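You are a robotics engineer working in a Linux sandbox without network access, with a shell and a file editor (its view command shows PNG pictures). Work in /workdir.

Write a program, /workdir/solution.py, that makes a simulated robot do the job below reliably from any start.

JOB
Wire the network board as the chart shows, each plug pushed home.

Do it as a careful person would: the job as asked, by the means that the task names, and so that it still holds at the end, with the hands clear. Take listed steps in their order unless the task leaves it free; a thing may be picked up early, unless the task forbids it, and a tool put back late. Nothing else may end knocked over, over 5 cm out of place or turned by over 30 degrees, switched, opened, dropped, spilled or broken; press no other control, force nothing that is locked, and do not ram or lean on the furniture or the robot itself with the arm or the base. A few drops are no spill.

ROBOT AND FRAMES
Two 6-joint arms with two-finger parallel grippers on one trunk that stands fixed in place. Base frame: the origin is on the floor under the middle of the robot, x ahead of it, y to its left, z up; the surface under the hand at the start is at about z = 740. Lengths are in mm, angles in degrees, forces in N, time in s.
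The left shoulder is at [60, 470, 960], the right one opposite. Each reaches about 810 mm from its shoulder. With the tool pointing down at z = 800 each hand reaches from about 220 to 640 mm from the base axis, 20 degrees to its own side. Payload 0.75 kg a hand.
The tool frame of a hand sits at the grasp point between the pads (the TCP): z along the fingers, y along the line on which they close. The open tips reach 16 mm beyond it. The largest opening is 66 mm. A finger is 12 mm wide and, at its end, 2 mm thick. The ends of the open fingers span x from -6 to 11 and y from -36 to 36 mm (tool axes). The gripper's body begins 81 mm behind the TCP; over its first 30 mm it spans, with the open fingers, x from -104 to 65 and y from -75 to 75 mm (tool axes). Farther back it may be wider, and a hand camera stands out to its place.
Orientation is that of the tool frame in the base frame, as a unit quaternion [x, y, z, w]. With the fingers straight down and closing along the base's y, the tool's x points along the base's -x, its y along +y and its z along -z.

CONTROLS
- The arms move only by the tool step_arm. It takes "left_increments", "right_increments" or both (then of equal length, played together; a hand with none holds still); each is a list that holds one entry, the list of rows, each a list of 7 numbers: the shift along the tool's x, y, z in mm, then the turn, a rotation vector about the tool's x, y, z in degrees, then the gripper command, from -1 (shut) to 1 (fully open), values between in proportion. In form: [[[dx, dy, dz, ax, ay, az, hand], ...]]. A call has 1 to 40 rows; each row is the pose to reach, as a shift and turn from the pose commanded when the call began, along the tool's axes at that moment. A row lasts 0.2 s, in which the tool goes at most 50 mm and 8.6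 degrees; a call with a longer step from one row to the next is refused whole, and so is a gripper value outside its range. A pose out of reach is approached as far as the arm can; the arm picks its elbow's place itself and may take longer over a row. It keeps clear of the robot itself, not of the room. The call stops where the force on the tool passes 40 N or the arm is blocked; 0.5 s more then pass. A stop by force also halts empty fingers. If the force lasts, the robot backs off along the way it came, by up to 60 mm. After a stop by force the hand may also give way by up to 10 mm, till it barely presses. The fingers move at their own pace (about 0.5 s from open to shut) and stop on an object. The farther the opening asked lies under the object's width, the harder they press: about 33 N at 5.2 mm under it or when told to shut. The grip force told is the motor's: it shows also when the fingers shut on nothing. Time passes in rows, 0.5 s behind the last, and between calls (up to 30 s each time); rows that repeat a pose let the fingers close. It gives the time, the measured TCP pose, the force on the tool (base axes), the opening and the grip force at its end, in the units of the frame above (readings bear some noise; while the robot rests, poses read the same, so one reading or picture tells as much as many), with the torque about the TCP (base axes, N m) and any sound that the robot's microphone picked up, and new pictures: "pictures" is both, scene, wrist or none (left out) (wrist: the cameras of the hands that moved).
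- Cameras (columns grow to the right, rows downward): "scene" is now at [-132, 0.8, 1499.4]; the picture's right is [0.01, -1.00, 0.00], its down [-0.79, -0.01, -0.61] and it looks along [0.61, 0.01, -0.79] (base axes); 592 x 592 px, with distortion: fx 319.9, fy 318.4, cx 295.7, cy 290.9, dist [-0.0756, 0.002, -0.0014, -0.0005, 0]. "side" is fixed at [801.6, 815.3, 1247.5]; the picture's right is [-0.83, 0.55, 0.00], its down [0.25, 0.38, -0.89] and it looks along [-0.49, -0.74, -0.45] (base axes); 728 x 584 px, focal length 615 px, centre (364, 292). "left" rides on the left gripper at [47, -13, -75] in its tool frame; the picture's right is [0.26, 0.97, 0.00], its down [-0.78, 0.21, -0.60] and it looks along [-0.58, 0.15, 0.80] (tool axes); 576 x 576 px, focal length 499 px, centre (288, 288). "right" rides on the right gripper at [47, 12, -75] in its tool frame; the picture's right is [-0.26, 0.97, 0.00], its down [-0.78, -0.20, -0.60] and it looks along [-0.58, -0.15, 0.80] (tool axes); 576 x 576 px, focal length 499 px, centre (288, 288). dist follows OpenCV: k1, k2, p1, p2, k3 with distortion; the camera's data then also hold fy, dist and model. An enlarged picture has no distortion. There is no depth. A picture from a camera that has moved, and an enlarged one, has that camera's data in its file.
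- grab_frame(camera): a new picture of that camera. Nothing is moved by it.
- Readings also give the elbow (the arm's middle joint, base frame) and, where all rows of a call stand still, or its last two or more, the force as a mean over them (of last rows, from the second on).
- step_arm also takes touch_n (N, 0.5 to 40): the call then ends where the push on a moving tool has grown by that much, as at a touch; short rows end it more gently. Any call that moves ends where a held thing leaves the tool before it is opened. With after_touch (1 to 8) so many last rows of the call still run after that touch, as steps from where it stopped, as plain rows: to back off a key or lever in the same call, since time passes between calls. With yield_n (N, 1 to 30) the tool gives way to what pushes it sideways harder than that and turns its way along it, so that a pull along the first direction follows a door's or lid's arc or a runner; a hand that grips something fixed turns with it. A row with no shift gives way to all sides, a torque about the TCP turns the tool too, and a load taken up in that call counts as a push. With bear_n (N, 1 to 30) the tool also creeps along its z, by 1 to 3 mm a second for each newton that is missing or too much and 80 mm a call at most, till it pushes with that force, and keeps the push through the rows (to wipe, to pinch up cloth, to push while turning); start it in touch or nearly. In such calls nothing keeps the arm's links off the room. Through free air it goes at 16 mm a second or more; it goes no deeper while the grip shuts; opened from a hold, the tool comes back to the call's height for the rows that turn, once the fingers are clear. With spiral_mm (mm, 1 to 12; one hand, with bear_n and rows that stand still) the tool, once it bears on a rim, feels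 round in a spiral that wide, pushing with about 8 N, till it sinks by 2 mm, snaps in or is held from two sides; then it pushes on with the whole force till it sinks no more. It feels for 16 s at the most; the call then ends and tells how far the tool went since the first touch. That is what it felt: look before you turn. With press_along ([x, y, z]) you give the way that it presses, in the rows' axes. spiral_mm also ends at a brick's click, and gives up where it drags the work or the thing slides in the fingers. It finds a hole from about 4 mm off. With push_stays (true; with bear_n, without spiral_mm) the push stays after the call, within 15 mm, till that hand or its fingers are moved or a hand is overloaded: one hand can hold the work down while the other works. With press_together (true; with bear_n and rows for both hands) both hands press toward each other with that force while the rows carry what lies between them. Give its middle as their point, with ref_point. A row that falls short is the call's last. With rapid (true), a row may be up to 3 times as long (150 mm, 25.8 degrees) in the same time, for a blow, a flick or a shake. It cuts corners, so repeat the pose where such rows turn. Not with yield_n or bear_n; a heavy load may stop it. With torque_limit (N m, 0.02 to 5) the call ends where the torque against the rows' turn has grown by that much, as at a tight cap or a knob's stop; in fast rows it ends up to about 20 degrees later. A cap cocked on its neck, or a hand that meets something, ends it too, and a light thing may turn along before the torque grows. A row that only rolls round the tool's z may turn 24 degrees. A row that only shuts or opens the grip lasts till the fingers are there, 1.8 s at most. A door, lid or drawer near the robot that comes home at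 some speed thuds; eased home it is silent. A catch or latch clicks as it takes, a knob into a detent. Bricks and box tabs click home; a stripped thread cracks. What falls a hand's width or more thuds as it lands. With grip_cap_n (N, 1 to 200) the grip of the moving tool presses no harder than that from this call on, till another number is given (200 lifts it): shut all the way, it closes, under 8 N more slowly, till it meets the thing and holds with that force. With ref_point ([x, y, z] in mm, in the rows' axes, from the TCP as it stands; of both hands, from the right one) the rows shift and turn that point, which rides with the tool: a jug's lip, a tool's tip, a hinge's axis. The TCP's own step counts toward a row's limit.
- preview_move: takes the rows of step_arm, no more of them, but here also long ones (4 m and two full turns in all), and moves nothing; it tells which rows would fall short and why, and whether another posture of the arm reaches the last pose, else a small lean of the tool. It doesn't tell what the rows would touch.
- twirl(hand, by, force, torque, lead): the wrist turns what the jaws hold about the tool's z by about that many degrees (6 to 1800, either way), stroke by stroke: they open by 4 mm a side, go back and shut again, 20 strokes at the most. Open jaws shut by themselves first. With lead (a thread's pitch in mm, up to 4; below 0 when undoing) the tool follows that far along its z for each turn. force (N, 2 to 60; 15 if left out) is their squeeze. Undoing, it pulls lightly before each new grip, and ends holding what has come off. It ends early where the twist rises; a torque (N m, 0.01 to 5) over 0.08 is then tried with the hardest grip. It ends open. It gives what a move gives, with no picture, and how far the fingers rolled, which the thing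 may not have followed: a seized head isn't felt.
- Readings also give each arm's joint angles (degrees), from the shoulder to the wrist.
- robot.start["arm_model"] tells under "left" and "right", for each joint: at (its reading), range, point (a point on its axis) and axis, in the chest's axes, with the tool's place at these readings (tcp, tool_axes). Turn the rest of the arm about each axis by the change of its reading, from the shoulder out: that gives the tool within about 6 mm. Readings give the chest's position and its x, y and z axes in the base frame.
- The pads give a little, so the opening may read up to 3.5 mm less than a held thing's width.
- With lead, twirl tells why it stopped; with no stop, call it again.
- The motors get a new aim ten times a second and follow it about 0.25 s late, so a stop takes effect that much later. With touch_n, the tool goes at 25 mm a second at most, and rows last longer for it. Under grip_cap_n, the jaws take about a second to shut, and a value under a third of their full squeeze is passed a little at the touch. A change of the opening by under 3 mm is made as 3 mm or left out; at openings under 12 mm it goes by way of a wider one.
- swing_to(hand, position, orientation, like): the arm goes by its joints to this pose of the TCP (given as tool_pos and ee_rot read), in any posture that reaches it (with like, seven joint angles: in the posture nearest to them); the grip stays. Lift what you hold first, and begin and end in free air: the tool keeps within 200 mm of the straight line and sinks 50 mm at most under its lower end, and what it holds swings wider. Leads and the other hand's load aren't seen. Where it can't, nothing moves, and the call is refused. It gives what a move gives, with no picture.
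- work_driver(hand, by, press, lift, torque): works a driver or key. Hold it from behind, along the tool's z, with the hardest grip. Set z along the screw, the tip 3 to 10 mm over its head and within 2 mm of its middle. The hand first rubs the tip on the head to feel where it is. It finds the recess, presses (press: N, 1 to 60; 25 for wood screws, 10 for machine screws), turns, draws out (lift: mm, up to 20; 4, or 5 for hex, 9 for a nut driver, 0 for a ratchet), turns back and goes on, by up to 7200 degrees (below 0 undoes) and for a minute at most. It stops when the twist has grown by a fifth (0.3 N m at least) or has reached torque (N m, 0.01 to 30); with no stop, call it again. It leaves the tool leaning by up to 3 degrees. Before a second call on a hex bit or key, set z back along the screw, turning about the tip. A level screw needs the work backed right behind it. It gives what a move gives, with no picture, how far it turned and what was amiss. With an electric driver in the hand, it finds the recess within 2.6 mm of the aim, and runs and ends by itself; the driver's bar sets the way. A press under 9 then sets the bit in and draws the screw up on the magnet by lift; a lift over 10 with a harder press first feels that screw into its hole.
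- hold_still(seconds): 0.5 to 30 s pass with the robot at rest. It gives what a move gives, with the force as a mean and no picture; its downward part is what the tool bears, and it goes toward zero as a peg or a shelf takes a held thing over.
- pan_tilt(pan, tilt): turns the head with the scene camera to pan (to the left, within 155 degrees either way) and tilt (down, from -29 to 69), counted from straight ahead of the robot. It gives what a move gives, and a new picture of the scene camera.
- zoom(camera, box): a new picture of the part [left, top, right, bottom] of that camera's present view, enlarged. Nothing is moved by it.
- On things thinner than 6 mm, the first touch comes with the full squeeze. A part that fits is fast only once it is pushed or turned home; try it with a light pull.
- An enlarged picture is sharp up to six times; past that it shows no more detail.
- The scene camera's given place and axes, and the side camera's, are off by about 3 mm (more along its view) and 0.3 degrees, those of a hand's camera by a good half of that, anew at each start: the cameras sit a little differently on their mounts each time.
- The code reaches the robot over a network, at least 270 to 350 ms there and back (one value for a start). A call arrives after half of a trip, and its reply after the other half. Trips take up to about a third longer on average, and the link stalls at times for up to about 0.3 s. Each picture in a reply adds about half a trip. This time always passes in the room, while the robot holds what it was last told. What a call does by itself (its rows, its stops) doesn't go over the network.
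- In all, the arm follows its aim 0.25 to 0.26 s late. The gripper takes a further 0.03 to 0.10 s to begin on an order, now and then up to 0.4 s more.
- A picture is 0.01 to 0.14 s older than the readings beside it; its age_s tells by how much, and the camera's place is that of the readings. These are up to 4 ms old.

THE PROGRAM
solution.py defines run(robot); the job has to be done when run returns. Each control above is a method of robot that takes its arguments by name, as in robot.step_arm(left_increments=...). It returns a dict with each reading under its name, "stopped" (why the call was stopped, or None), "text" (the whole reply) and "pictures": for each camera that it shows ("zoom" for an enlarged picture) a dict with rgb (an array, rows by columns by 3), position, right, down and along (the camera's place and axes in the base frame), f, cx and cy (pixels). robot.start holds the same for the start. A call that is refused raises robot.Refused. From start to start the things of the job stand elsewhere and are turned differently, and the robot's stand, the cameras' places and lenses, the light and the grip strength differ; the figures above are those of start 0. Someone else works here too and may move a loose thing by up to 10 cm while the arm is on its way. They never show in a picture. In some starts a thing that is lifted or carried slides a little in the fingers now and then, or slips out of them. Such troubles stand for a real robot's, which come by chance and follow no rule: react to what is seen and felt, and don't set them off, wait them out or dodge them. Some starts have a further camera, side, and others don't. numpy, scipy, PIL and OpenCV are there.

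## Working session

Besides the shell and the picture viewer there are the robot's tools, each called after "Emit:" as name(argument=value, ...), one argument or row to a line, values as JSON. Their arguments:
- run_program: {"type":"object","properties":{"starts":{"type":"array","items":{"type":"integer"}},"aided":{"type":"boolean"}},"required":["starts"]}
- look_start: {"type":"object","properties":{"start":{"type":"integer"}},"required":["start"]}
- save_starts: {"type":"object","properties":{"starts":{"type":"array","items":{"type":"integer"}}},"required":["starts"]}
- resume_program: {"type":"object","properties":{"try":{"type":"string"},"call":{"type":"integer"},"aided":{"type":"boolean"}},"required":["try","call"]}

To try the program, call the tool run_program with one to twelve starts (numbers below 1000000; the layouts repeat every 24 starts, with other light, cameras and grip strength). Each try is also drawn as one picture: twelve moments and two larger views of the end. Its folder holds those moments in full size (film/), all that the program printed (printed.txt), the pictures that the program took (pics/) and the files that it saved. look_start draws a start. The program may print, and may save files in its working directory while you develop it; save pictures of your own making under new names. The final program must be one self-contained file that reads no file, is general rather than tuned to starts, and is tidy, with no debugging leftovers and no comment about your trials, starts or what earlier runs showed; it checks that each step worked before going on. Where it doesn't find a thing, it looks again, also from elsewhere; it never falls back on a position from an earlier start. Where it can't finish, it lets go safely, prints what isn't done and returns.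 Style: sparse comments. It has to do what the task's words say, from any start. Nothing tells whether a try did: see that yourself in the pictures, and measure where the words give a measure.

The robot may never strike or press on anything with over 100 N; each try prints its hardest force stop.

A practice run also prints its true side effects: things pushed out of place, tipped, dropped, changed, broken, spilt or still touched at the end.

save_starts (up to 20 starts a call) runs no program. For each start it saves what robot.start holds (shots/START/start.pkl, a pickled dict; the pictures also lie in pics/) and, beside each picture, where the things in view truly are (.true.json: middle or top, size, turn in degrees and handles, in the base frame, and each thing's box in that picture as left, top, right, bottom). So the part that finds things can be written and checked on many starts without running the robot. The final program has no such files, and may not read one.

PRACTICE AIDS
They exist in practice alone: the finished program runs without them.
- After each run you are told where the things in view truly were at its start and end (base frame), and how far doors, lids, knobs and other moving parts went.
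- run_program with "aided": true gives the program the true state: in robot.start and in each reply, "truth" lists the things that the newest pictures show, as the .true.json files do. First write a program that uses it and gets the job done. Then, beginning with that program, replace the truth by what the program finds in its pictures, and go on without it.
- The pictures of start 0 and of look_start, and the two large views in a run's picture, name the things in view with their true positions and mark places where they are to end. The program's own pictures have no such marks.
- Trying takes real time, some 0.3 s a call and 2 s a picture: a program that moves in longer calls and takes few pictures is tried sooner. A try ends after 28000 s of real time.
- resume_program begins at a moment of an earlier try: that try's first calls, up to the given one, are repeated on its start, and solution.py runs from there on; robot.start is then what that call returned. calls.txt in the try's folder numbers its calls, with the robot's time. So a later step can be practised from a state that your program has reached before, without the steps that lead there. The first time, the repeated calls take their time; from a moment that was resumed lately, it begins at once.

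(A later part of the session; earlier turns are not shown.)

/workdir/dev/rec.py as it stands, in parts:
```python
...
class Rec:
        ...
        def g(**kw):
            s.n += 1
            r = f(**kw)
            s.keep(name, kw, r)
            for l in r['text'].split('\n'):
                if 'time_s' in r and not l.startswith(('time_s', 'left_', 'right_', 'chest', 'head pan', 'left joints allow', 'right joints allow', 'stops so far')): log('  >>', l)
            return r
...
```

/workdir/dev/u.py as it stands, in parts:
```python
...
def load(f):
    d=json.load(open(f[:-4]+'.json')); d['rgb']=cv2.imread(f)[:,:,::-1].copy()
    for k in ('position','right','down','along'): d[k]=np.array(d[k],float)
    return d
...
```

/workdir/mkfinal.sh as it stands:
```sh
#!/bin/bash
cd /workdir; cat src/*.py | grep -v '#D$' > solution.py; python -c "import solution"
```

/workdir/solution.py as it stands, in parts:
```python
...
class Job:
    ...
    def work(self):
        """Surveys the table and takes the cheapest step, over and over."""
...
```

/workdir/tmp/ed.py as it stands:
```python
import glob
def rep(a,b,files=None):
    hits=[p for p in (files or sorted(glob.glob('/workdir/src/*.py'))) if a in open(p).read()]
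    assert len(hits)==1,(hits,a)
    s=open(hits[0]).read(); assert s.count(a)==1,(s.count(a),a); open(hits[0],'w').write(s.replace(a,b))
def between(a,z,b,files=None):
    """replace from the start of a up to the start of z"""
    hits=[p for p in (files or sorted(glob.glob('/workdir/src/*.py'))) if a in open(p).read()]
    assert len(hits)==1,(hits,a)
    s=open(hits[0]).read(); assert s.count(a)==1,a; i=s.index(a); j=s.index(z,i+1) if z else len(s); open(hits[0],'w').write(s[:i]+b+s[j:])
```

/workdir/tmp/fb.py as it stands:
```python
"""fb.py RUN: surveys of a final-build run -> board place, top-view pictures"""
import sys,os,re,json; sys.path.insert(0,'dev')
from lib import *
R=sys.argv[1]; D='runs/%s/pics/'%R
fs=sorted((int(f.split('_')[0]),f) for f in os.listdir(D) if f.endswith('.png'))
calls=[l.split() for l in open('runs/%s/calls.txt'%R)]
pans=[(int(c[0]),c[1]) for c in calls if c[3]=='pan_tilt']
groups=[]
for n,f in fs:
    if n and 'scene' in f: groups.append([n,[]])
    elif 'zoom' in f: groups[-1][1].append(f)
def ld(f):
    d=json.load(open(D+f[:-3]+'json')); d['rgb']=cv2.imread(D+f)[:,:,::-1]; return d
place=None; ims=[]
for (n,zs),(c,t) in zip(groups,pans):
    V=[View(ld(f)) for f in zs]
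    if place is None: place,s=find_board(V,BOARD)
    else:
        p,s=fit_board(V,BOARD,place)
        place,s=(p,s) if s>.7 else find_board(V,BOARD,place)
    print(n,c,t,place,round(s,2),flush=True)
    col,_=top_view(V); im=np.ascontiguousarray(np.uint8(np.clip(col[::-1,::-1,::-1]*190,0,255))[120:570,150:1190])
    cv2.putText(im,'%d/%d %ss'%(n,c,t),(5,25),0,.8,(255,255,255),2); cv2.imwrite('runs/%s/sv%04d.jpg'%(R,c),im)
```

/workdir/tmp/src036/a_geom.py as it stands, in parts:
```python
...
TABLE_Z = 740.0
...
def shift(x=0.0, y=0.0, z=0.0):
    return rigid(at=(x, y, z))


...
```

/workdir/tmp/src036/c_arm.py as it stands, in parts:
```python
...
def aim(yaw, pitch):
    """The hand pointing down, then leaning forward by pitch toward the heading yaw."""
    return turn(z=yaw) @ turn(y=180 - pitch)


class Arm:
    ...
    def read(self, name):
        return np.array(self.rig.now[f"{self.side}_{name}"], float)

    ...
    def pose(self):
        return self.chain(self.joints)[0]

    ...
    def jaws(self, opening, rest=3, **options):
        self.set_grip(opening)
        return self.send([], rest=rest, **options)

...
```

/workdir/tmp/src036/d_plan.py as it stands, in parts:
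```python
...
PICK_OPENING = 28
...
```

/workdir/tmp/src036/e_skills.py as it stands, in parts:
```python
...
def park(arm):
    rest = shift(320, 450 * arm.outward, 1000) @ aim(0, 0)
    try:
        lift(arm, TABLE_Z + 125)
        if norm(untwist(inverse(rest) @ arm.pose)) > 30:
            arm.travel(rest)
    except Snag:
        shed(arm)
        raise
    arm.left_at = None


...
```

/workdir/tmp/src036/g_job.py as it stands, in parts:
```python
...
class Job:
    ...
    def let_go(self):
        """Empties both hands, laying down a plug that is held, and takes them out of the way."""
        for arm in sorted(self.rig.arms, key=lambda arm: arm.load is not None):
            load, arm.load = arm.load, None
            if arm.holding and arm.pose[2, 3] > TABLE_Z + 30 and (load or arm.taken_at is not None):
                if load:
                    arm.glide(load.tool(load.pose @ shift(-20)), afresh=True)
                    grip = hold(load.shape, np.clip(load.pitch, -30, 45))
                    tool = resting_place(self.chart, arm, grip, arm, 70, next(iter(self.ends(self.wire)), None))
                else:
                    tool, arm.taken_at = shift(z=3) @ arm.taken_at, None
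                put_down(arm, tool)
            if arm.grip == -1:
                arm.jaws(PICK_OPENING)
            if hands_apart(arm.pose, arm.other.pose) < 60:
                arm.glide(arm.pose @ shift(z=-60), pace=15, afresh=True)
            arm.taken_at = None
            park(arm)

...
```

View /workdir/tmp/m.png

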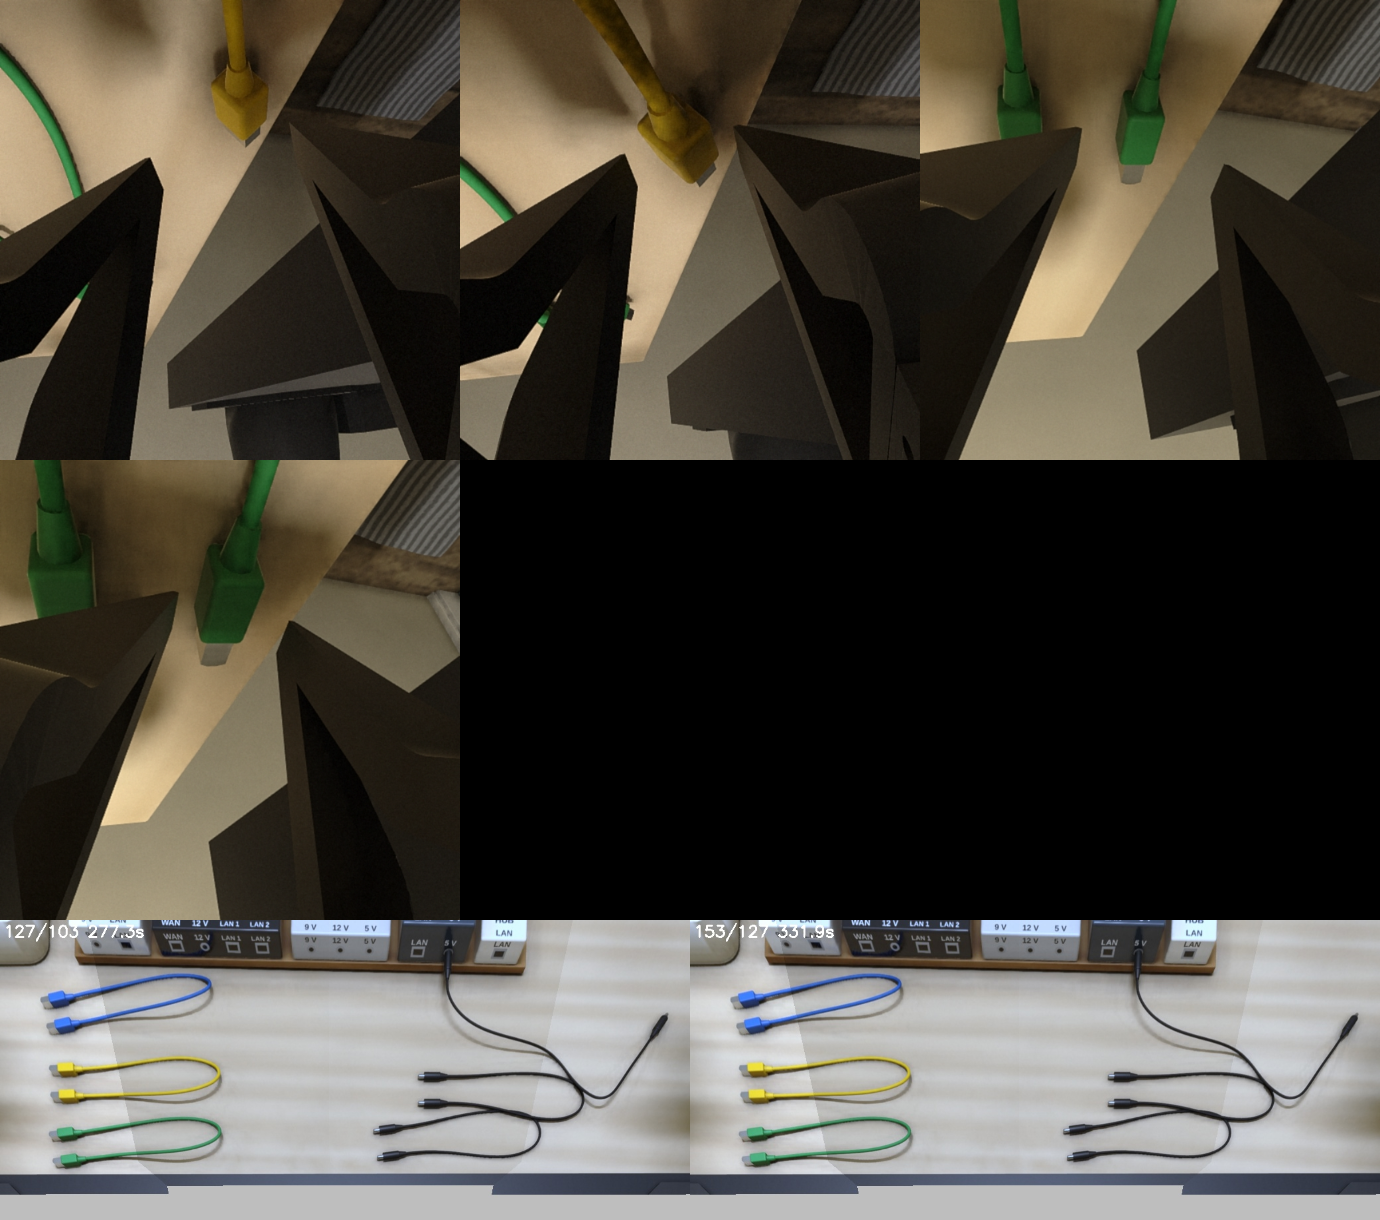

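```bash
cd /workdir && cat > dev/short.py <<'P'

_survey = Job.survey
def _short(job, attempt=0):
    if REC.t > 690: raise KeyboardInterrupt
    _survey(job, attempt)
Job.survey = _short
def main(robot):
    try: Job(robot).work()
    except KeyboardInterrupt: print('cut short on purpose')
P
cat build.sh; ./build.sh dev/short.py; tail -5 solution.py | cut -c1-150
```

```text
#!/bin/bash
# build.sh [extra dev files]: src + extras + recorder
cd /workdir; cat src/*.py "$@" dev/rec.py > solution.py; python -c "import solution"
    return cv2.resize(im[50:500, 110:1150][::-1, ::-1], None, fx=k, fy=k, interpolation=cv2.INTER_AREA)
def debug_survey(job):
    cv2.imwrite('sv%04d.jpg' % REC.n, paint(job.chart, job.leads, 1))
    log('survey', sorted(job.seated), sorted(job.snapped ^ set(job.seated)), ' | '.join('%s c%.0f ' % (l[0].colour[:3], l[0].cost) + ' '.join('%d,%d,%
    r = job.rig; note('job', state=r.state.copy(), cover=r.cover.copy(), mounts=[a.mount for a in r.arms], cmd=[a.command for a in r.arms], grip=[a.gr
```

Emit:
run_program(
  starts=[269,278],
)

```text
start 269: the program ran to its end; ended at 705 s after 308 calls; force stops 0; side effects: none; picture: runs/037_start269/film.png
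truly, at the start (base frame, mm): network board middle [596.0, 49.0, 815.0], turned -92.0 degrees; blue network lead middle [482.0, 281.0, 751.0]; network plug middle [439.0, 405.0, 747.0], turned 42.0 degrees; network plug middle [478.0, 414.0, 747.0], turned 36.0 degrees; yellow network lead middle [360.0, 269.0, 750.0]; network plug middle [334.0, 399.0, 747.0], turned 32.0 degrees; network plug middle [373.0, 401.0, 747.0], turned 25.0 degrees; green network lead middle [271.0, 268.0, 751.0]; network plug middle [238.0, 396.0, 748.0], turned 37.0 degrees; network plug middle [277.0, 402.0, 747.0], turned 30.0 degrees; black power lead middle [337.0, -278.0, 744.0]; power plug middle [324.0, -148.0, 745.0], turned 0.0 degrees; power plug middle [364.0, -148.0, 745.0], turned 0.0 degrees; black power lead middle [278.0, -213.0, 743.0]; power plug middle [246.0, -86.0, 745.0], turned 8.0 degrees; power plug middle [285.0, -81.0, 745.0], turned 8.0 degrees
truly, at the end (base frame, mm): network board middle [596.0, 49.0, 815.0], turned -92.0 degrees; blue network lead middle [482.0, 281.0, 751.0]; network plug middle [439.0, 405.0, 747.0], turned 42.0 degrees; network plug middle [478.0, 414.0, 747.0], turned 36.0 degrees; yellow network lead middle [364.0, 269.0, 749.0]; network plug middle [334.0, 399.0, 748.0], turned 92.0 degrees; network plug middle [373.0, 401.0, 747.0], turned 28.0 degrees; green network lead middle [473.0, -79.0, 761.0]; network plug middle [519.0, 104.0, 774.0], turned 90.0 degrees; network plug middle [508.0, -238.0, 774.0], turned 89.0 degrees; black power lead middle [337.0, -278.0, 744.0]; power plug middle [324.0, -148.0, 745.0], turned 0.0 degrees; power plug middle [364.0, -148.0, 745.0], turned 0.0 degrees; black power lead middle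 [278.0, -213.0, 743.0]; power plug middle [246.0, -86.0, 745.0], turned 8.0 degrees; power plug middle [285.0, -81.0, 745.0], turned 8.0 degrees
cut short on purpose

start 278: the program ran to its end; ended at 741 s after 341 calls; force stops 0; side effects: none; picture: runs/037_start278/film.png
truly, at the start (base frame, mm): network board middle [599.0, 21.0, 815.0], turned -90.0 degrees; blue network lead middle [450.0, 276.0, 751.0]; network plug middle [408.0, 401.0, 747.0], turned 41.0 degrees; network plug middle [447.0, 409.0, 747.0], turned 35.0 degrees; yellow network lead middle [348.0, 240.0, 750.0]; network plug middle [333.0, 372.0, 747.0], turned 26.0 degrees; network plug middle [373.0, 371.0, 747.0], turned 20.0 degrees; green network lead middle [322.0, 141.0, 752.0]; network plug middle [261.0, 257.0, 747.0], turned 52.0 degrees; network plug middle [298.0, 273.0, 747.0], turned 44.0 degrees; black power lead middle [393.0, -158.0, 743.0]; power plug middle [429.0, -31.0, 745.0], turned -24.0 degrees; power plug middle [466.0, -48.0, 745.0], turned -24.0 degrees; black power lead middle [319.0, -258.0, 745.0]; power plug middle [274.0, -136.0, 745.0], turned 14.0 degrees; power plug middle [313.0, -126.0, 745.0], turned 14.0 degrees
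truly, at the end (base frame, mm): network board middle [599.0, 21.0, 815.0], turned -90.0 degrees; blue network lead middle [450.0, 276.0, 751.0]; network plug middle [408.0, 401.0, 747.0], turned 43.0 degrees; network plug middle [447.0, 409.0, 747.0], turned 35.0 degrees; yellow network lead middle [450.0, -38.0, 762.0]; network plug middle [519.0, -150.0, 774.0], turned -90.0 degrees; network plug middle [520.0, 116.0, 774.0], turned 91.0 degrees; green network lead middle [316.0, 138.0, 745.0]; network plug middle [250.0, 253.0, 749.0], turned 25.0 degrees; network plug middle [291.0, 271.0, 750.0], turned 22.0 degrees; black power lead middle [384.0, -291.0, 749.0]; power plug middle [516.0, -194.0, 774.0], turned 78.0 degrees; power plug middle [430.0, -491.0, 746.0], turned 11.0 degrees; black power lead middle [298.0, -263.0, 744.0]; power plug middle [274.0, -136.0, 745.0], turned 14.0 degrees; power plug middle [314.0, -131.0, 746.0], turned -3.0 degrees
cut short on purpose
```

```bash
cd /workdir; cat > solution.py <<'P'
def run(robot):
    print(robot.start["text"][:1500])
    for c in ("left", "right"):
        robot.grab_frame(camera=c)
    r = robot.hold_still(seconds=0.5)
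    print(r["text"][:900])
P
tmp/rg 037_start269 103 116 2>/dev/null | cut -c1-220
```

```text
[107] board seen [529.87 47.31 -1.35] 0.9 [523.29 51.18 -1.5 ]
[107] proud (10.358519, 10)
[107] survey [10] [] blu c-5 435,406,100 473,413,105 | yel c-7 329,400,90 370,402,90 | gre c-7 273,402,95 233,396,95 | bla c-9 317,-149,90 357,-150,90 | bla c3 277,-
[107] ===== 5 plug in left 31.25 0 [232 408 95.] [5, 11, 'left', 20, 16]
[108] locate [0.88, 0.46, 0.35, 0.57, 0.36, 0.41] [0.62, 1.0, 0.72] 92 [4.3 -2.4 -1.8 2.2 -0.1 0.4]
[109] locate [0.92, 0.85, 0.83, 0.45, 0.4, 0.33, 0.37, 0.45, 0.4, 0.56, 0.6, 0.54, 0.39, 0.47, 0.47, 0.45, 0.49, 0.31] [0.91, 0.98, 0.74] 226 [0.5 0.1 0 -1.2 -3 -0
[109] locate [0.56] [0.24, 1.0, 0.05] 244 [0.3 0.5 1 1.4 -2.6 -0.4]
[112] shut 11.8 [-0.8 -1.4 -1.4 0.5 0 0.5] [230.6 409.5 745.7 96 -3 -0.5]
[114] locate [0.51] [0.5, 0.75, 0.19] 83 [1 0.3 2.1 -0.1 -0.2 0 ]
[114] locate [0.72] [0.45, 0.97, 0.58] 83 [-0.6 0.1 3.1 0 3.6 0 ]
[114] free False False [(430.0, 396.0, 855.0)]
```

Emit:
resume_program(
  try="036_start269",
  call=113,
)

```text
start 269: the program ran to its end; ended at 313 s after 3 calls; force stops 0; side effects: none; picture: runs/038_start269/film.png
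truly, at the start (base frame, mm): network board middle [596.0, 49.0, 815.0], turned -92.0 degrees; blue network lead middle [482.0, 281.0, 751.0]; network plug middle [439.0, 405.0, 747.0], turned 42.0 degrees; network plug middle [478.0, 414.0, 747.0], turned 36.0 degrees; yellow network lead middle [360.0, 269.0, 750.0]; network plug middle [334.0, 399.0, 747.0], turned 32.0 degrees; network plug middle [373.0, 401.0, 747.0], turned 25.0 degrees; green network lead middle [271.0, 268.0, 751.0]; network plug middle [238.0, 396.0, 748.0], turned 37.0 degrees; network plug middle [277.0, 402.0, 747.0], turned 30.0 degrees; black power lead middle [337.0, -278.0, 744.0]; power plug middle [324.0, -148.0, 745.0], turned 0.0 degrees; power plug middle [364.0, -148.0, 745.0], turned 0.0 degrees; black power lead middle [278.0, -213.0, 743.0]; power plug middle [246.0, -86.0, 745.0], turned 8.0 degrees; power plug middle [285.0, -81.0, 745.0], turned 8.0 degrees
truly, at the end (base frame, mm): network board middle [596.0, 49.0, 815.0], turned -92.0 degrees; blue network lead middle [482.0, 281.0, 751.0]; network plug middle [439.0, 405.0, 747.0], turned 42.0 degrees; network plug middle [478.0, 414.0, 747.0], turned 36.0 degrees; yellow network lead middle [360.0, 269.0, 750.0]; network plug middle [334.0, 399.0, 747.0], turned 32.0 degrees; network plug middle [373.0, 401.0, 747.0], turned 25.0 degrees; green network lead middle [271.0, 268.0, 751.0]; network plug middle [238.0, 396.0, 748.0], turned 37.0 degrees; network plug middle [277.0, 402.0, 747.0], turned 30.0 degrees; black power lead middle [337.0, -278.0, 744.0]; power plug middle [324.0, -148.0, 745.0], turned 0.0 degrees; power plug middle [364.0, -148.0, 745.0], turned 0.0 degrees; black power lead middle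 [278.0, -213.0, 743.0]; power plug middle [246.0, -86.0, 745.0], turned 8.0 degrees; power plug middle [285.0, -81.0, 745.0], turned 8.0 degrees
time_s: 310.0
left_tool_pos: [241.9, 391.4, 758.9]
left_ee_rot: [0.711, -0.673, -0.204, -0.01]
left_force: [2.5, -0.1, 12.4]
left_ft_torque: [-0.01, 0.01, 0.02]
left_opening: 22.4
left_gripper_force: 0.1
left_joint angles: [29.8, 20.6, 0.0, 137.4, -9.1, 45.1, 130.7]
left_elbow: [200.0, 390.0, 1220.0]
right_tool_pos: [325.1, -453.9, 1001.5]
right_ee_rot: [-0.008, 1.0, 0.0, 0.014]
right_force: [1.3, 0.9, -0.3]
right_ft_torque: [0.0, 0.01, -0.05]
right_opening: 28.3
right_gripper_force: 0.1
right_joint angles: [3.5, -17.4, 0.0, 119.5, -0.1, 76.4, 2.6]
right_elbow: [27.0, -472.0, 1263.8]
left joints allow a turn about the tool's z of: [300.0, -40.0]
chest position: [-0.2, -0.1, 960.1]
chest axes: [[1.0, 0.0, 0.0001], [0.0, 1.0, 0.0002], [-0.0001, -0.0002, 1.0]]
head pan, tilt: [0.0, 52.0]
time_s: 312.5
left_tool_pos: [241.9, 391.5, 758.8]
left_ee_rot: [0.711, -0.673, -0.204, -0.01]
left_force: [2.2, -0.4, 13.2]
left_mean force: [2.77, -0.77, 13.26]
left_ft_torque: [0.03, -0.04, 0.01]
left_opening: 22.7
left_gripper_force: 0.0
left_joint angles: [29.9, 20.6, 0.0, 137.4, -9.1, 45.0, 130.7]
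left_elbow: [200.0, 390.0, 1220.0]
right_tool_pos: [325.1, -454.0, 1001.5]
right_ee_rot: [-0.007, 1.0, 0.0, 0.014]
right_force: [1.2, 0.4, -0.3]
right_mean force: [0.58, 0.43, -0.25]
right_ft_torque: [0.0, 0.02, -0.08]
right_opening: 28.3
right_gripper_force: 0.1
right_joint angles: [3.5, -17.4, 0.0, 119.5, -0.1, 76.4, 2.6]
right_elbow: [27.0, -472.0, 1263.8]
chest position: [-0.2, -0.2, 960.1]
chest axes: [[1.0, 0.0, 0.0001], [0.0, 1.0, 0.0002], [-0.0001, -0.0002, 1.0]]
head pan, tilt: [0.0, 52.0]
```

```bash
cd /workdir && cat > solution.py <<'P'
def run(robot):
    r = robot.step_arm(left_increments=[[[0, 0, 0, 0, 0, 0, -1]] * 4], pictures="wrist")
    print("\n".join(l for l in r["text"].splitlines() if not l.startswith(("right", "chest")))[:900])
    r = robot.step_arm(left_increments=[[[0, 0, -3, 0, 0, 0, -1]] * 1], pictures="wrist")
    print("\n".join(l for l in r["text"].splitlines() if not l.startswith(("right", "chest")))[:900])
P
tmp/rg 037_start269 108 114 | cut -c1-100 >/dev/null; python - <<'P'
import pickle
for n,name,kw,d in pickle.load(open('/workdir/runs/037_start269/log.pkl','rb')):
    if 108<=n<=114: print(n,len(kw['left_increments'][0]),d['time_s'],d['left_tool_pos'],d['left_force'],d['left_opening'],d['left_joint angles'])
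P
```

```text
108 32 294.6 [250.8, 366.1, 800.1] [1.9, -0.2, 2.2] 36.1 [33.4, 14.1, 0.0, 133.2, -6.3, 55.3, 129.1]
109 9 297.5 [241.9, 389.4, 771.8] [0.3, -1.1, 2.0] 28.0 [29.9, 18.0, 0.0, 137.2, -8.1, 48.0, 130.7]
110 2 299.5 [242.0, 392.3, 768.1] [-0.1, -1.0, 1.7] 23.0 [29.7, 18.8, 0.0, 137.3, -8.9, 47.5, 130.3]
111 4 301.1 [240.5, 392.7, 758.8] [2.9, -0.7, 14.5] 22.4 [30.0, 20.5, 0.0, 137.7, -9.5, 45.1, 130.3]
112 4 303.0 [240.3, 392.6, 757.7] [2.3, 0.6, 10.7] 11.8 [30.0, 20.6, 0.0, 137.9, -9.5, 44.5, 130.1]
113 4 304.7 [251.2, 390.0, 795.1] [-0.4, -0.2, -2.9] 11.8 [29.3, 13.5, 0.0, 136.1, -8.6, 52.6, 127.7]
114 3 306.2 [254.7, 388.9, 807.2] [0.0, 0.0, -3.3] 11.8 [29.1, 11.6, 0.0, 135.1, -8.3, 55.5, 127.2]
```

Emit:
resume_program(
  try="036_start269",
  call=113,
)

```text
start 269: the program ran to its end; ended at 313 s after 2 calls; force stops 1, the hardest at 40 N; side effects: nb green a is still touched; picture: runs/039_start269/film.png
truly, at the start (base frame, mm): network board middle [596.0, 49.0, 815.0], turned -92.0 degrees; blue network lead middle [482.0, 281.0, 751.0]; network plug middle [439.0, 405.0, 747.0], turned 42.0 degrees; network plug middle [478.0, 414.0, 747.0], turned 36.0 degrees; yellow network lead middle [360.0, 269.0, 750.0]; network plug middle [334.0, 399.0, 747.0], turned 32.0 degrees; network plug middle [373.0, 401.0, 747.0], turned 25.0 degrees; green network lead middle [271.0, 268.0, 751.0]; network plug middle [238.0, 396.0, 748.0], turned 37.0 degrees; network plug middle [277.0, 402.0, 747.0], turned 30.0 degrees; black power lead middle [337.0, -278.0, 744.0]; power plug middle [324.0, -148.0, 745.0], turned 0.0 degrees; power plug middle [364.0, -148.0, 745.0], turned 0.0 degrees; black power lead middle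 [278.0, -213.0, 743.0]; power plug middle [246.0, -86.0, 745.0], turned 8.0 degrees; power plug middle [285.0, -81.0, 745.0], turned 8.0 degrees
truly, at the end (base frame, mm): network board middle [596.0, 49.0, 815.0], turned -92.0 degrees; blue network lead middle [482.0, 281.0, 751.0]; network plug middle [439.0, 405.0, 747.0], turned 42.0 degrees; network plug middle [478.0, 414.0, 747.0], turned 36.0 degrees; yellow network lead middle [360.0, 269.0, 750.0]; network plug middle [373.0, 401.0, 747.0], turned 25.0 degrees; green network lead middle [272.0, 269.0, 754.0]; network plug middle [238.0, 398.0, 750.0], turned -176.0 degrees; network plug middle [277.0, 402.0, 747.0], turned 40.0 degrees; black power lead middle [337.0, -278.0, 744.0]; power plug middle [324.0, -148.0, 745.0], turned 0.0 degrees; power plug middle [364.0, -148.0, 745.0], turned 0.0 degrees; black power lead middle [278.0, -213.0, 743.0]; power plug middle [246.0, -86.0, 745.0], turned 8.0 degrees; power plug middle [285.0, -81.0, 745.0], turned 8.0 degrees; black power lead middle [392.0, -323.0, 759.0]
time_s: 311.1
left_tool_pos: [241.6, 391.9, 758.0]
left_ee_rot: [0.71, -0.673, -0.206, -0.01]
left_force: [0.5, -0.9, 2.3]
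left_mean force: [1.74, -0.22, 13.99]
left_ft_torque: [-0.02, -0.04, 0.01]
left_opening: 11.8
left_gripper_force: 32.8
left_joint angles: [29.9, 20.7, 0.0, 137.5, -9.2, 45.1, 130.7]
left_elbow: [200.0, 389.0, 1220.1]
left joints allow a turn about the tool's z of: [300.0, -40.0]
head pan, tilt: [0.0, 52.0]
stops so far: 1, the hardest at 40 N
stopped in row 1 (left hand): the force on the tool passed its limit at 40 N (the readings are from after the stop); the commanded pose is now the measured one
time_s: 312.4
left_tool_pos: [239.9, 392.5, 759.0]
left_ee_rot: [0.709, -0.673, -0.21, -0.008]
left_force: [0.0, 0.0, -1.8]
left_ft_torque: [-0.02, -0.05, -0.01]
left_opening: 11.8
left_gripper_force: 33.7
left_joint angles: [29.9, 20.7, 0.0, 137.5, -9.0, 45.6, 130.6]
left_elbow: [200.0, 389.0, 1220.1]
left joints allow a turn about the tool's z of: [300.0, -40.0]
head pan, tilt: [0.0, 52.0]
stops so far: 1, the hardest at 40 N
```

```bash
cd /workdir; cat > solution.py <<'P'
def run(robot):
    print("\n".join(l for l in robot.start["text"].splitlines() if not l.startswith(("left", "chest")))[:900])
    robot.grab_frame(camera="right")
P
```

```text
(no output)
```

Emit:
resume_program(
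  try="036_start278",
  call=282,
)

```text
start 278: the program ran to its end; ended at 672 s after 1 calls; force stops 0; side effects: nb yellow a is still touched; picture: runs/040_start278/film.png
truly, at the start (base frame, mm): network board middle [599.0, 21.0, 815.0], turned -90.0 degrees; blue network lead middle [450.0, 276.0, 751.0]; network plug middle [408.0, 401.0, 747.0], turned 41.0 degrees; network plug middle [447.0, 409.0, 747.0], turned 35.0 degrees; yellow network lead middle [348.0, 240.0, 750.0]; network plug middle [333.0, 372.0, 747.0], turned 26.0 degrees; network plug middle [373.0, 371.0, 747.0], turned 20.0 degrees; green network lead middle [322.0, 141.0, 752.0]; network plug middle [261.0, 257.0, 747.0], turned 52.0 degrees; network plug middle [298.0, 273.0, 747.0], turned 44.0 degrees; black power lead middle [393.0, -158.0, 743.0]; power plug middle [429.0, -31.0, 745.0], turned -24.0 degrees; power plug middle [466.0, -48.0, 745.0], turned -24.0 degrees; black power lead middle [319.0, -258.0, 745.0]; power plug middle [274.0, -136.0, 745.0], turned 14.0 degrees; power plug middle [313.0, -126.0, 745.0], turned 14.0 degrees
truly, at the end (base frame, mm): network board middle [599.0, 21.0, 815.0], turned -90.0 degrees; blue network lead middle [450.0, 276.0, 751.0]; network plug middle [408.0, 401.0, 747.0], turned 46.0 degrees; network plug middle [447.0, 409.0, 747.0], turned 36.0 degrees; yellow network lead middle [363.0, 40.0, 764.0]; network plug middle [240.0, 50.0, 748.0], turned 25.0 degrees; network plug middle [520.0, 116.0, 774.0], turned 90.0 degrees; green network lead middle [316.0, 138.0, 745.0]; network plug middle [250.0, 253.0, 749.0], turned 25.0 degrees; network plug middle [291.0, 270.0, 750.0], turned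 23.0 degrees; black power lead middle [376.0, -297.0, 751.0]; power plug middle [516.0, -195.0, 774.0], turned 87.0 degrees; power plug middle [428.0, -487.0, 746.0], turned 14.0 degrees; black power lead middle [312.0, -259.0, 744.0]; power plug middle [274.0, -136.0, 746.0], turned 14.0 degrees; power plug middle [313.0, -126.0, 746.0], turned 14.0 degrees
time_s: 671.6
right_tool_pos: [237.0, 37.8, 761.5]
right_ee_rot: [0.804, -0.539, -0.213, -0.132]
right_force: [0.9, 1.2, 0.5]
right_ft_torque: [-0.01, -0.01, -0.02]
right_opening: 12.0
right_gripper_force: 32.2
right_joint angles: [62.7, 43.4, 0.0, 88.5, 40.1, 36.1, -80.2]
right_elbow: [175.0, -247.9, 1137.0]
right joints allow a turn about the tool's z of: [250.0, -90.0]
head pan, tilt: [0.1, 52.1]
stopped in row 6 (right hand): the held thing left the tool; the commanded pose is now the measured one
```

Emit:
resume_program(
  try="036_start278",
  call=283,
)

```text
start 278: the program ran to its end; ended at 675 s after 1 calls; force stops 0; side effects: nb yellow a is still touched; picture: runs/041_start278/film.png
truly, at the start (base frame, mm): network board middle [599.0, 21.0, 815.0], turned -90.0 degrees; blue network lead middle [450.0, 276.0, 751.0]; network plug middle [408.0, 401.0, 747.0], turned 41.0 degrees; network plug middle [447.0, 409.0, 747.0], turned 35.0 degrees; yellow network lead middle [348.0, 240.0, 750.0]; network plug middle [333.0, 372.0, 747.0], turned 26.0 degrees; network plug middle [373.0, 371.0, 747.0], turned 20.0 degrees; green network lead middle [322.0, 141.0, 752.0]; network plug middle [261.0, 257.0, 747.0], turned 52.0 degrees; network plug middle [298.0, 273.0, 747.0], turned 44.0 degrees; black power lead middle [393.0, -158.0, 743.0]; power plug middle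 [429.0, -31.0, 745.0], turned -24.0 degrees; power plug middle [466.0, -48.0, 745.0], turned -24.0 degrees; black power lead middle [319.0, -258.0, 745.0]; power plug middle [274.0, -136.0, 745.0], turned 14.0 degrees; power plug middle [313.0, -126.0, 745.0], turned 14.0 degrees
truly, at the end (base frame, mm): network board middle [599.0, 21.0, 815.0], turned -90.0 degrees; blue network lead middle [450.0, 276.0, 751.0]; network plug middle [408.0, 401.0, 747.0], turned 46.0 degrees; network plug middle [447.0, 409.0, 747.0], turned 36.0 degrees; yellow network lead middle [364.0, 43.0, 787.0]; network plug middle [240.0, 49.0, 840.0], turned 18.0 degrees; network plug middle [520.0, 116.0, 774.0], turned 90.0 degrees; green network lead middle [316.0, 138.0, 745.0]; network plug middle [250.0, 253.0, 749.0], turned 25.0 degrees; network plug middle [291.0, 270.0, 750.0], turned 23.0 degrees; black power lead middle [376.0, -297.0, 751.0]; power plug middle [516.0, -195.0, 774.0], turned 87.0 degrees; power plug middle [428.0, -487.0, 746.0], turned 14.0 degrees; black power lead middle [312.0, -259.0, 744.0]; power plug middle [274.0, -136.0, 746.0], turned 14.0 degrees; power plug middle [313.0, -126.0, 746.0], turned 14.0 degrees
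time_s: 674.8
right_tool_pos: [238.9, 35.4, 852.2]
right_ee_rot: [0.805, -0.543, -0.204, -0.125]
right_force: [1.1, 0.2, -3.3]
right_ft_torque: [0.08, -0.02, 0.04]
right_opening: 12.2
right_gripper_force: 32.2
right_joint angles: [62.7, 33.1, 0.0, 86.7, 30.2, 46.4, -67.8]
right_elbow: [158.0, -279.9, 1179.0]
right joints allow a turn about the tool's z of: [240.0, -100.0]
head pan, tilt: [0.1, 52.1]
```

```bash
cd /workdir; ls runs/040_start278/pics runs/041_start278/pics; python - <<'P'
import cv2,numpy as np,glob
a=[sorted(glob.glob('/workdir/runs/%s_start278/pics/*right.png'%r))[-1] for r in ('040','041')]
cv2.imwrite('/workdir/tmp/m.png',np.hstack([cv2.imread(f) for f in a]))
P
```

```text
runs/040_start278/pics:
326_right.json
326_right.png

runs/041_start278/pics:
328_right.json
328_right.png
```

View /workdir/tmp/m.png

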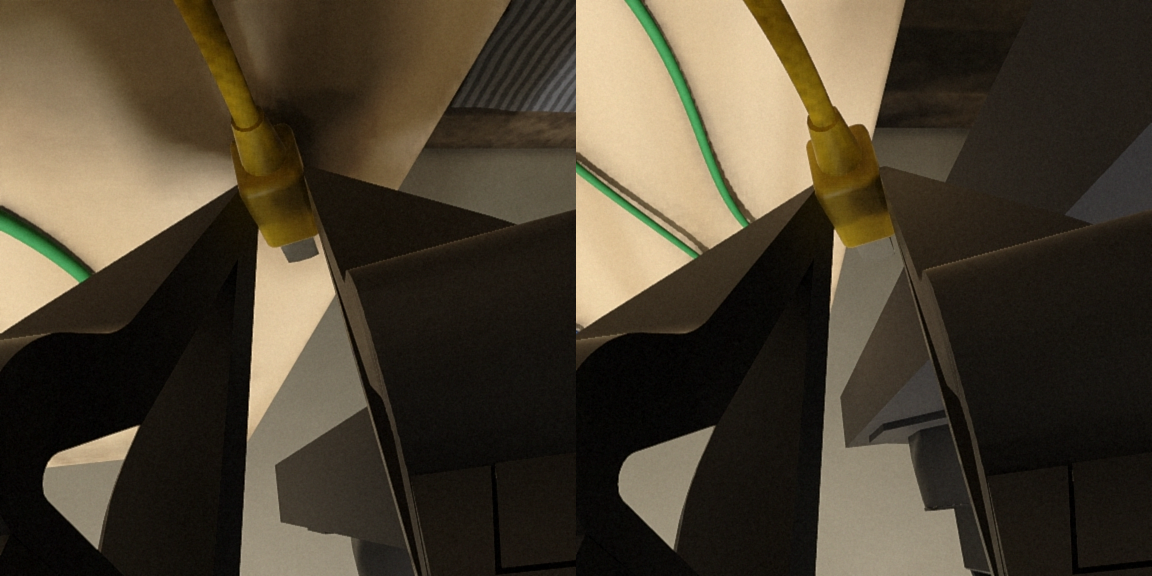

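```bash
cd /workdir && cat > tmp/p29.py <<'P'
from ed import *
rep('''            if arm.grip == -1:
                arm.jaws(PICK_OPENING)
''','''            if arm.read("opening") < PICK_OPENING - 3:
                arm.jaws(PICK_OPENING)
''')
rep('''    rest = shift(320, 450 * arm.outward, 1000) @ aim(0, 0)
''','''    rest = shift(320, 450 * arm.outward, 1000) @ aim(0, 0)
    if arm.pose[2, 3] < TABLE_Z + 30:
        arm.left_at = arm.pose
''')
P
PYTHONPATH=tmp python tmp/p29.py
cat > dev/x4.py <<'P'

def main(robot):
    r = robot.hold_still(seconds=.5); robot.start = {**robot.start, **r, 'pictures': {s: robot.grab_frame(camera=s)['pictures'][s] for s in ('left', 'right')}}
    job = Job(robot); g = job.rig; g.state[12:] = (533.7, 20.5, -0.5)
    g.left.grip, g.right.grip = 28 / 33 - 1, 13 / 33 - 1
    job.let_go(); print('parked', g.right.pose[:3, 3], g.right.read('opening'))
P
./build.sh dev/x4.py
```

```text
(no output)
```

Emit:
resume_program(
  try="036_start278",
  call=282,
)

```text
start 278: the program ran to its end; ended at 700 s after 24 calls; force stops 0; side effects: none; picture: runs/042_start278/film.png
truly, at the start (base frame, mm): network board middle [599.0, 21.0, 815.0], turned -90.0 degrees; blue network lead middle [450.0, 276.0, 751.0]; network plug middle [408.0, 401.0, 747.0], turned 41.0 degrees; network plug middle [447.0, 409.0, 747.0], turned 35.0 degrees; yellow network lead middle [348.0, 240.0, 750.0]; network plug middle [333.0, 372.0, 747.0], turned 26.0 degrees; network plug middle [373.0, 371.0, 747.0], turned 20.0 degrees; green network lead middle [322.0, 141.0, 752.0]; network plug middle [261.0, 257.0, 747.0], turned 52.0 degrees; network plug middle [298.0, 273.0, 747.0], turned 44.0 degrees; black power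 lead middle [393.0, -158.0, 743.0]; power plug middle [429.0, -31.0, 745.0], turned -24.0 degrees; power plug middle [466.0, -48.0, 745.0], turned -24.0 degrees; black power lead middle [319.0, -258.0, 745.0]; power plug middle [274.0, -136.0, 745.0], turned 14.0 degrees; power plug middle [313.0, -126.0, 745.0], turned 14.0 degrees
truly, at the end (base frame, mm): network board middle [599.0, 21.0, 815.0], turned -90.0 degrees; blue network lead middle [450.0, 276.0, 751.0]; network plug middle [408.0, 401.0, 747.0], turned 46.0 degrees; network plug middle [447.0, 409.0, 747.0], turned 36.0 degrees; yellow network lead middle [361.0, 44.0, 771.0]; network plug middle [231.0, 56.0, 752.0], turned 6.0 degrees; network plug middle [520.0, 116.0, 774.0], turned 90.0 degrees; green network lead middle [316.0, 138.0, 745.0]; network plug middle [250.0, 253.0, 749.0], turned 25.0 degrees; network plug middle [291.0, 270.0, 750.0], turned 23.0 degrees; black power lead middle [376.0, -297.0, 751.0]; power plug middle [516.0, -195.0, 774.0], turned 87.0 degrees; power plug middle [428.0, -487.0, 746.0], turned 14.0 degrees; black power lead middle [312.0, -259.0, 744.0]; power plug middle [274.0, -136.0, 746.0], turned 14.0 degrees; power plug middle [313.0, -126.0, 746.0], turned 14.0 degrees
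parked [ 316.2 -448.2  996.9] 27.9
```

```bash
cd /workdir && ./mkfinal.sh && python tmp/lint.py && cp -r src tmp/src043 && cp solution.py tmp/final043.py && diff tmp/final036.py solution.py
```

```text
unused top ['run']
View []; Edges []; Fit []; Shape []; Setback []; Snag []; Missing []; Arm []; Rig []; Load []; Press []; Chart []; Plug []; Trace []; Job []; 
unused attrs set()
find_board unused {'score'}
__init__ unused {'layer'}
undefined []
long []
805a806,807
>     if arm.pose[2, 3] < TABLE_Z + 30:
>         arm.left_at = arm.pose
1833c1835
<             if arm.grip == -1:
---
>             if arm.read("opening") < PICK_OPENING - 3:
```

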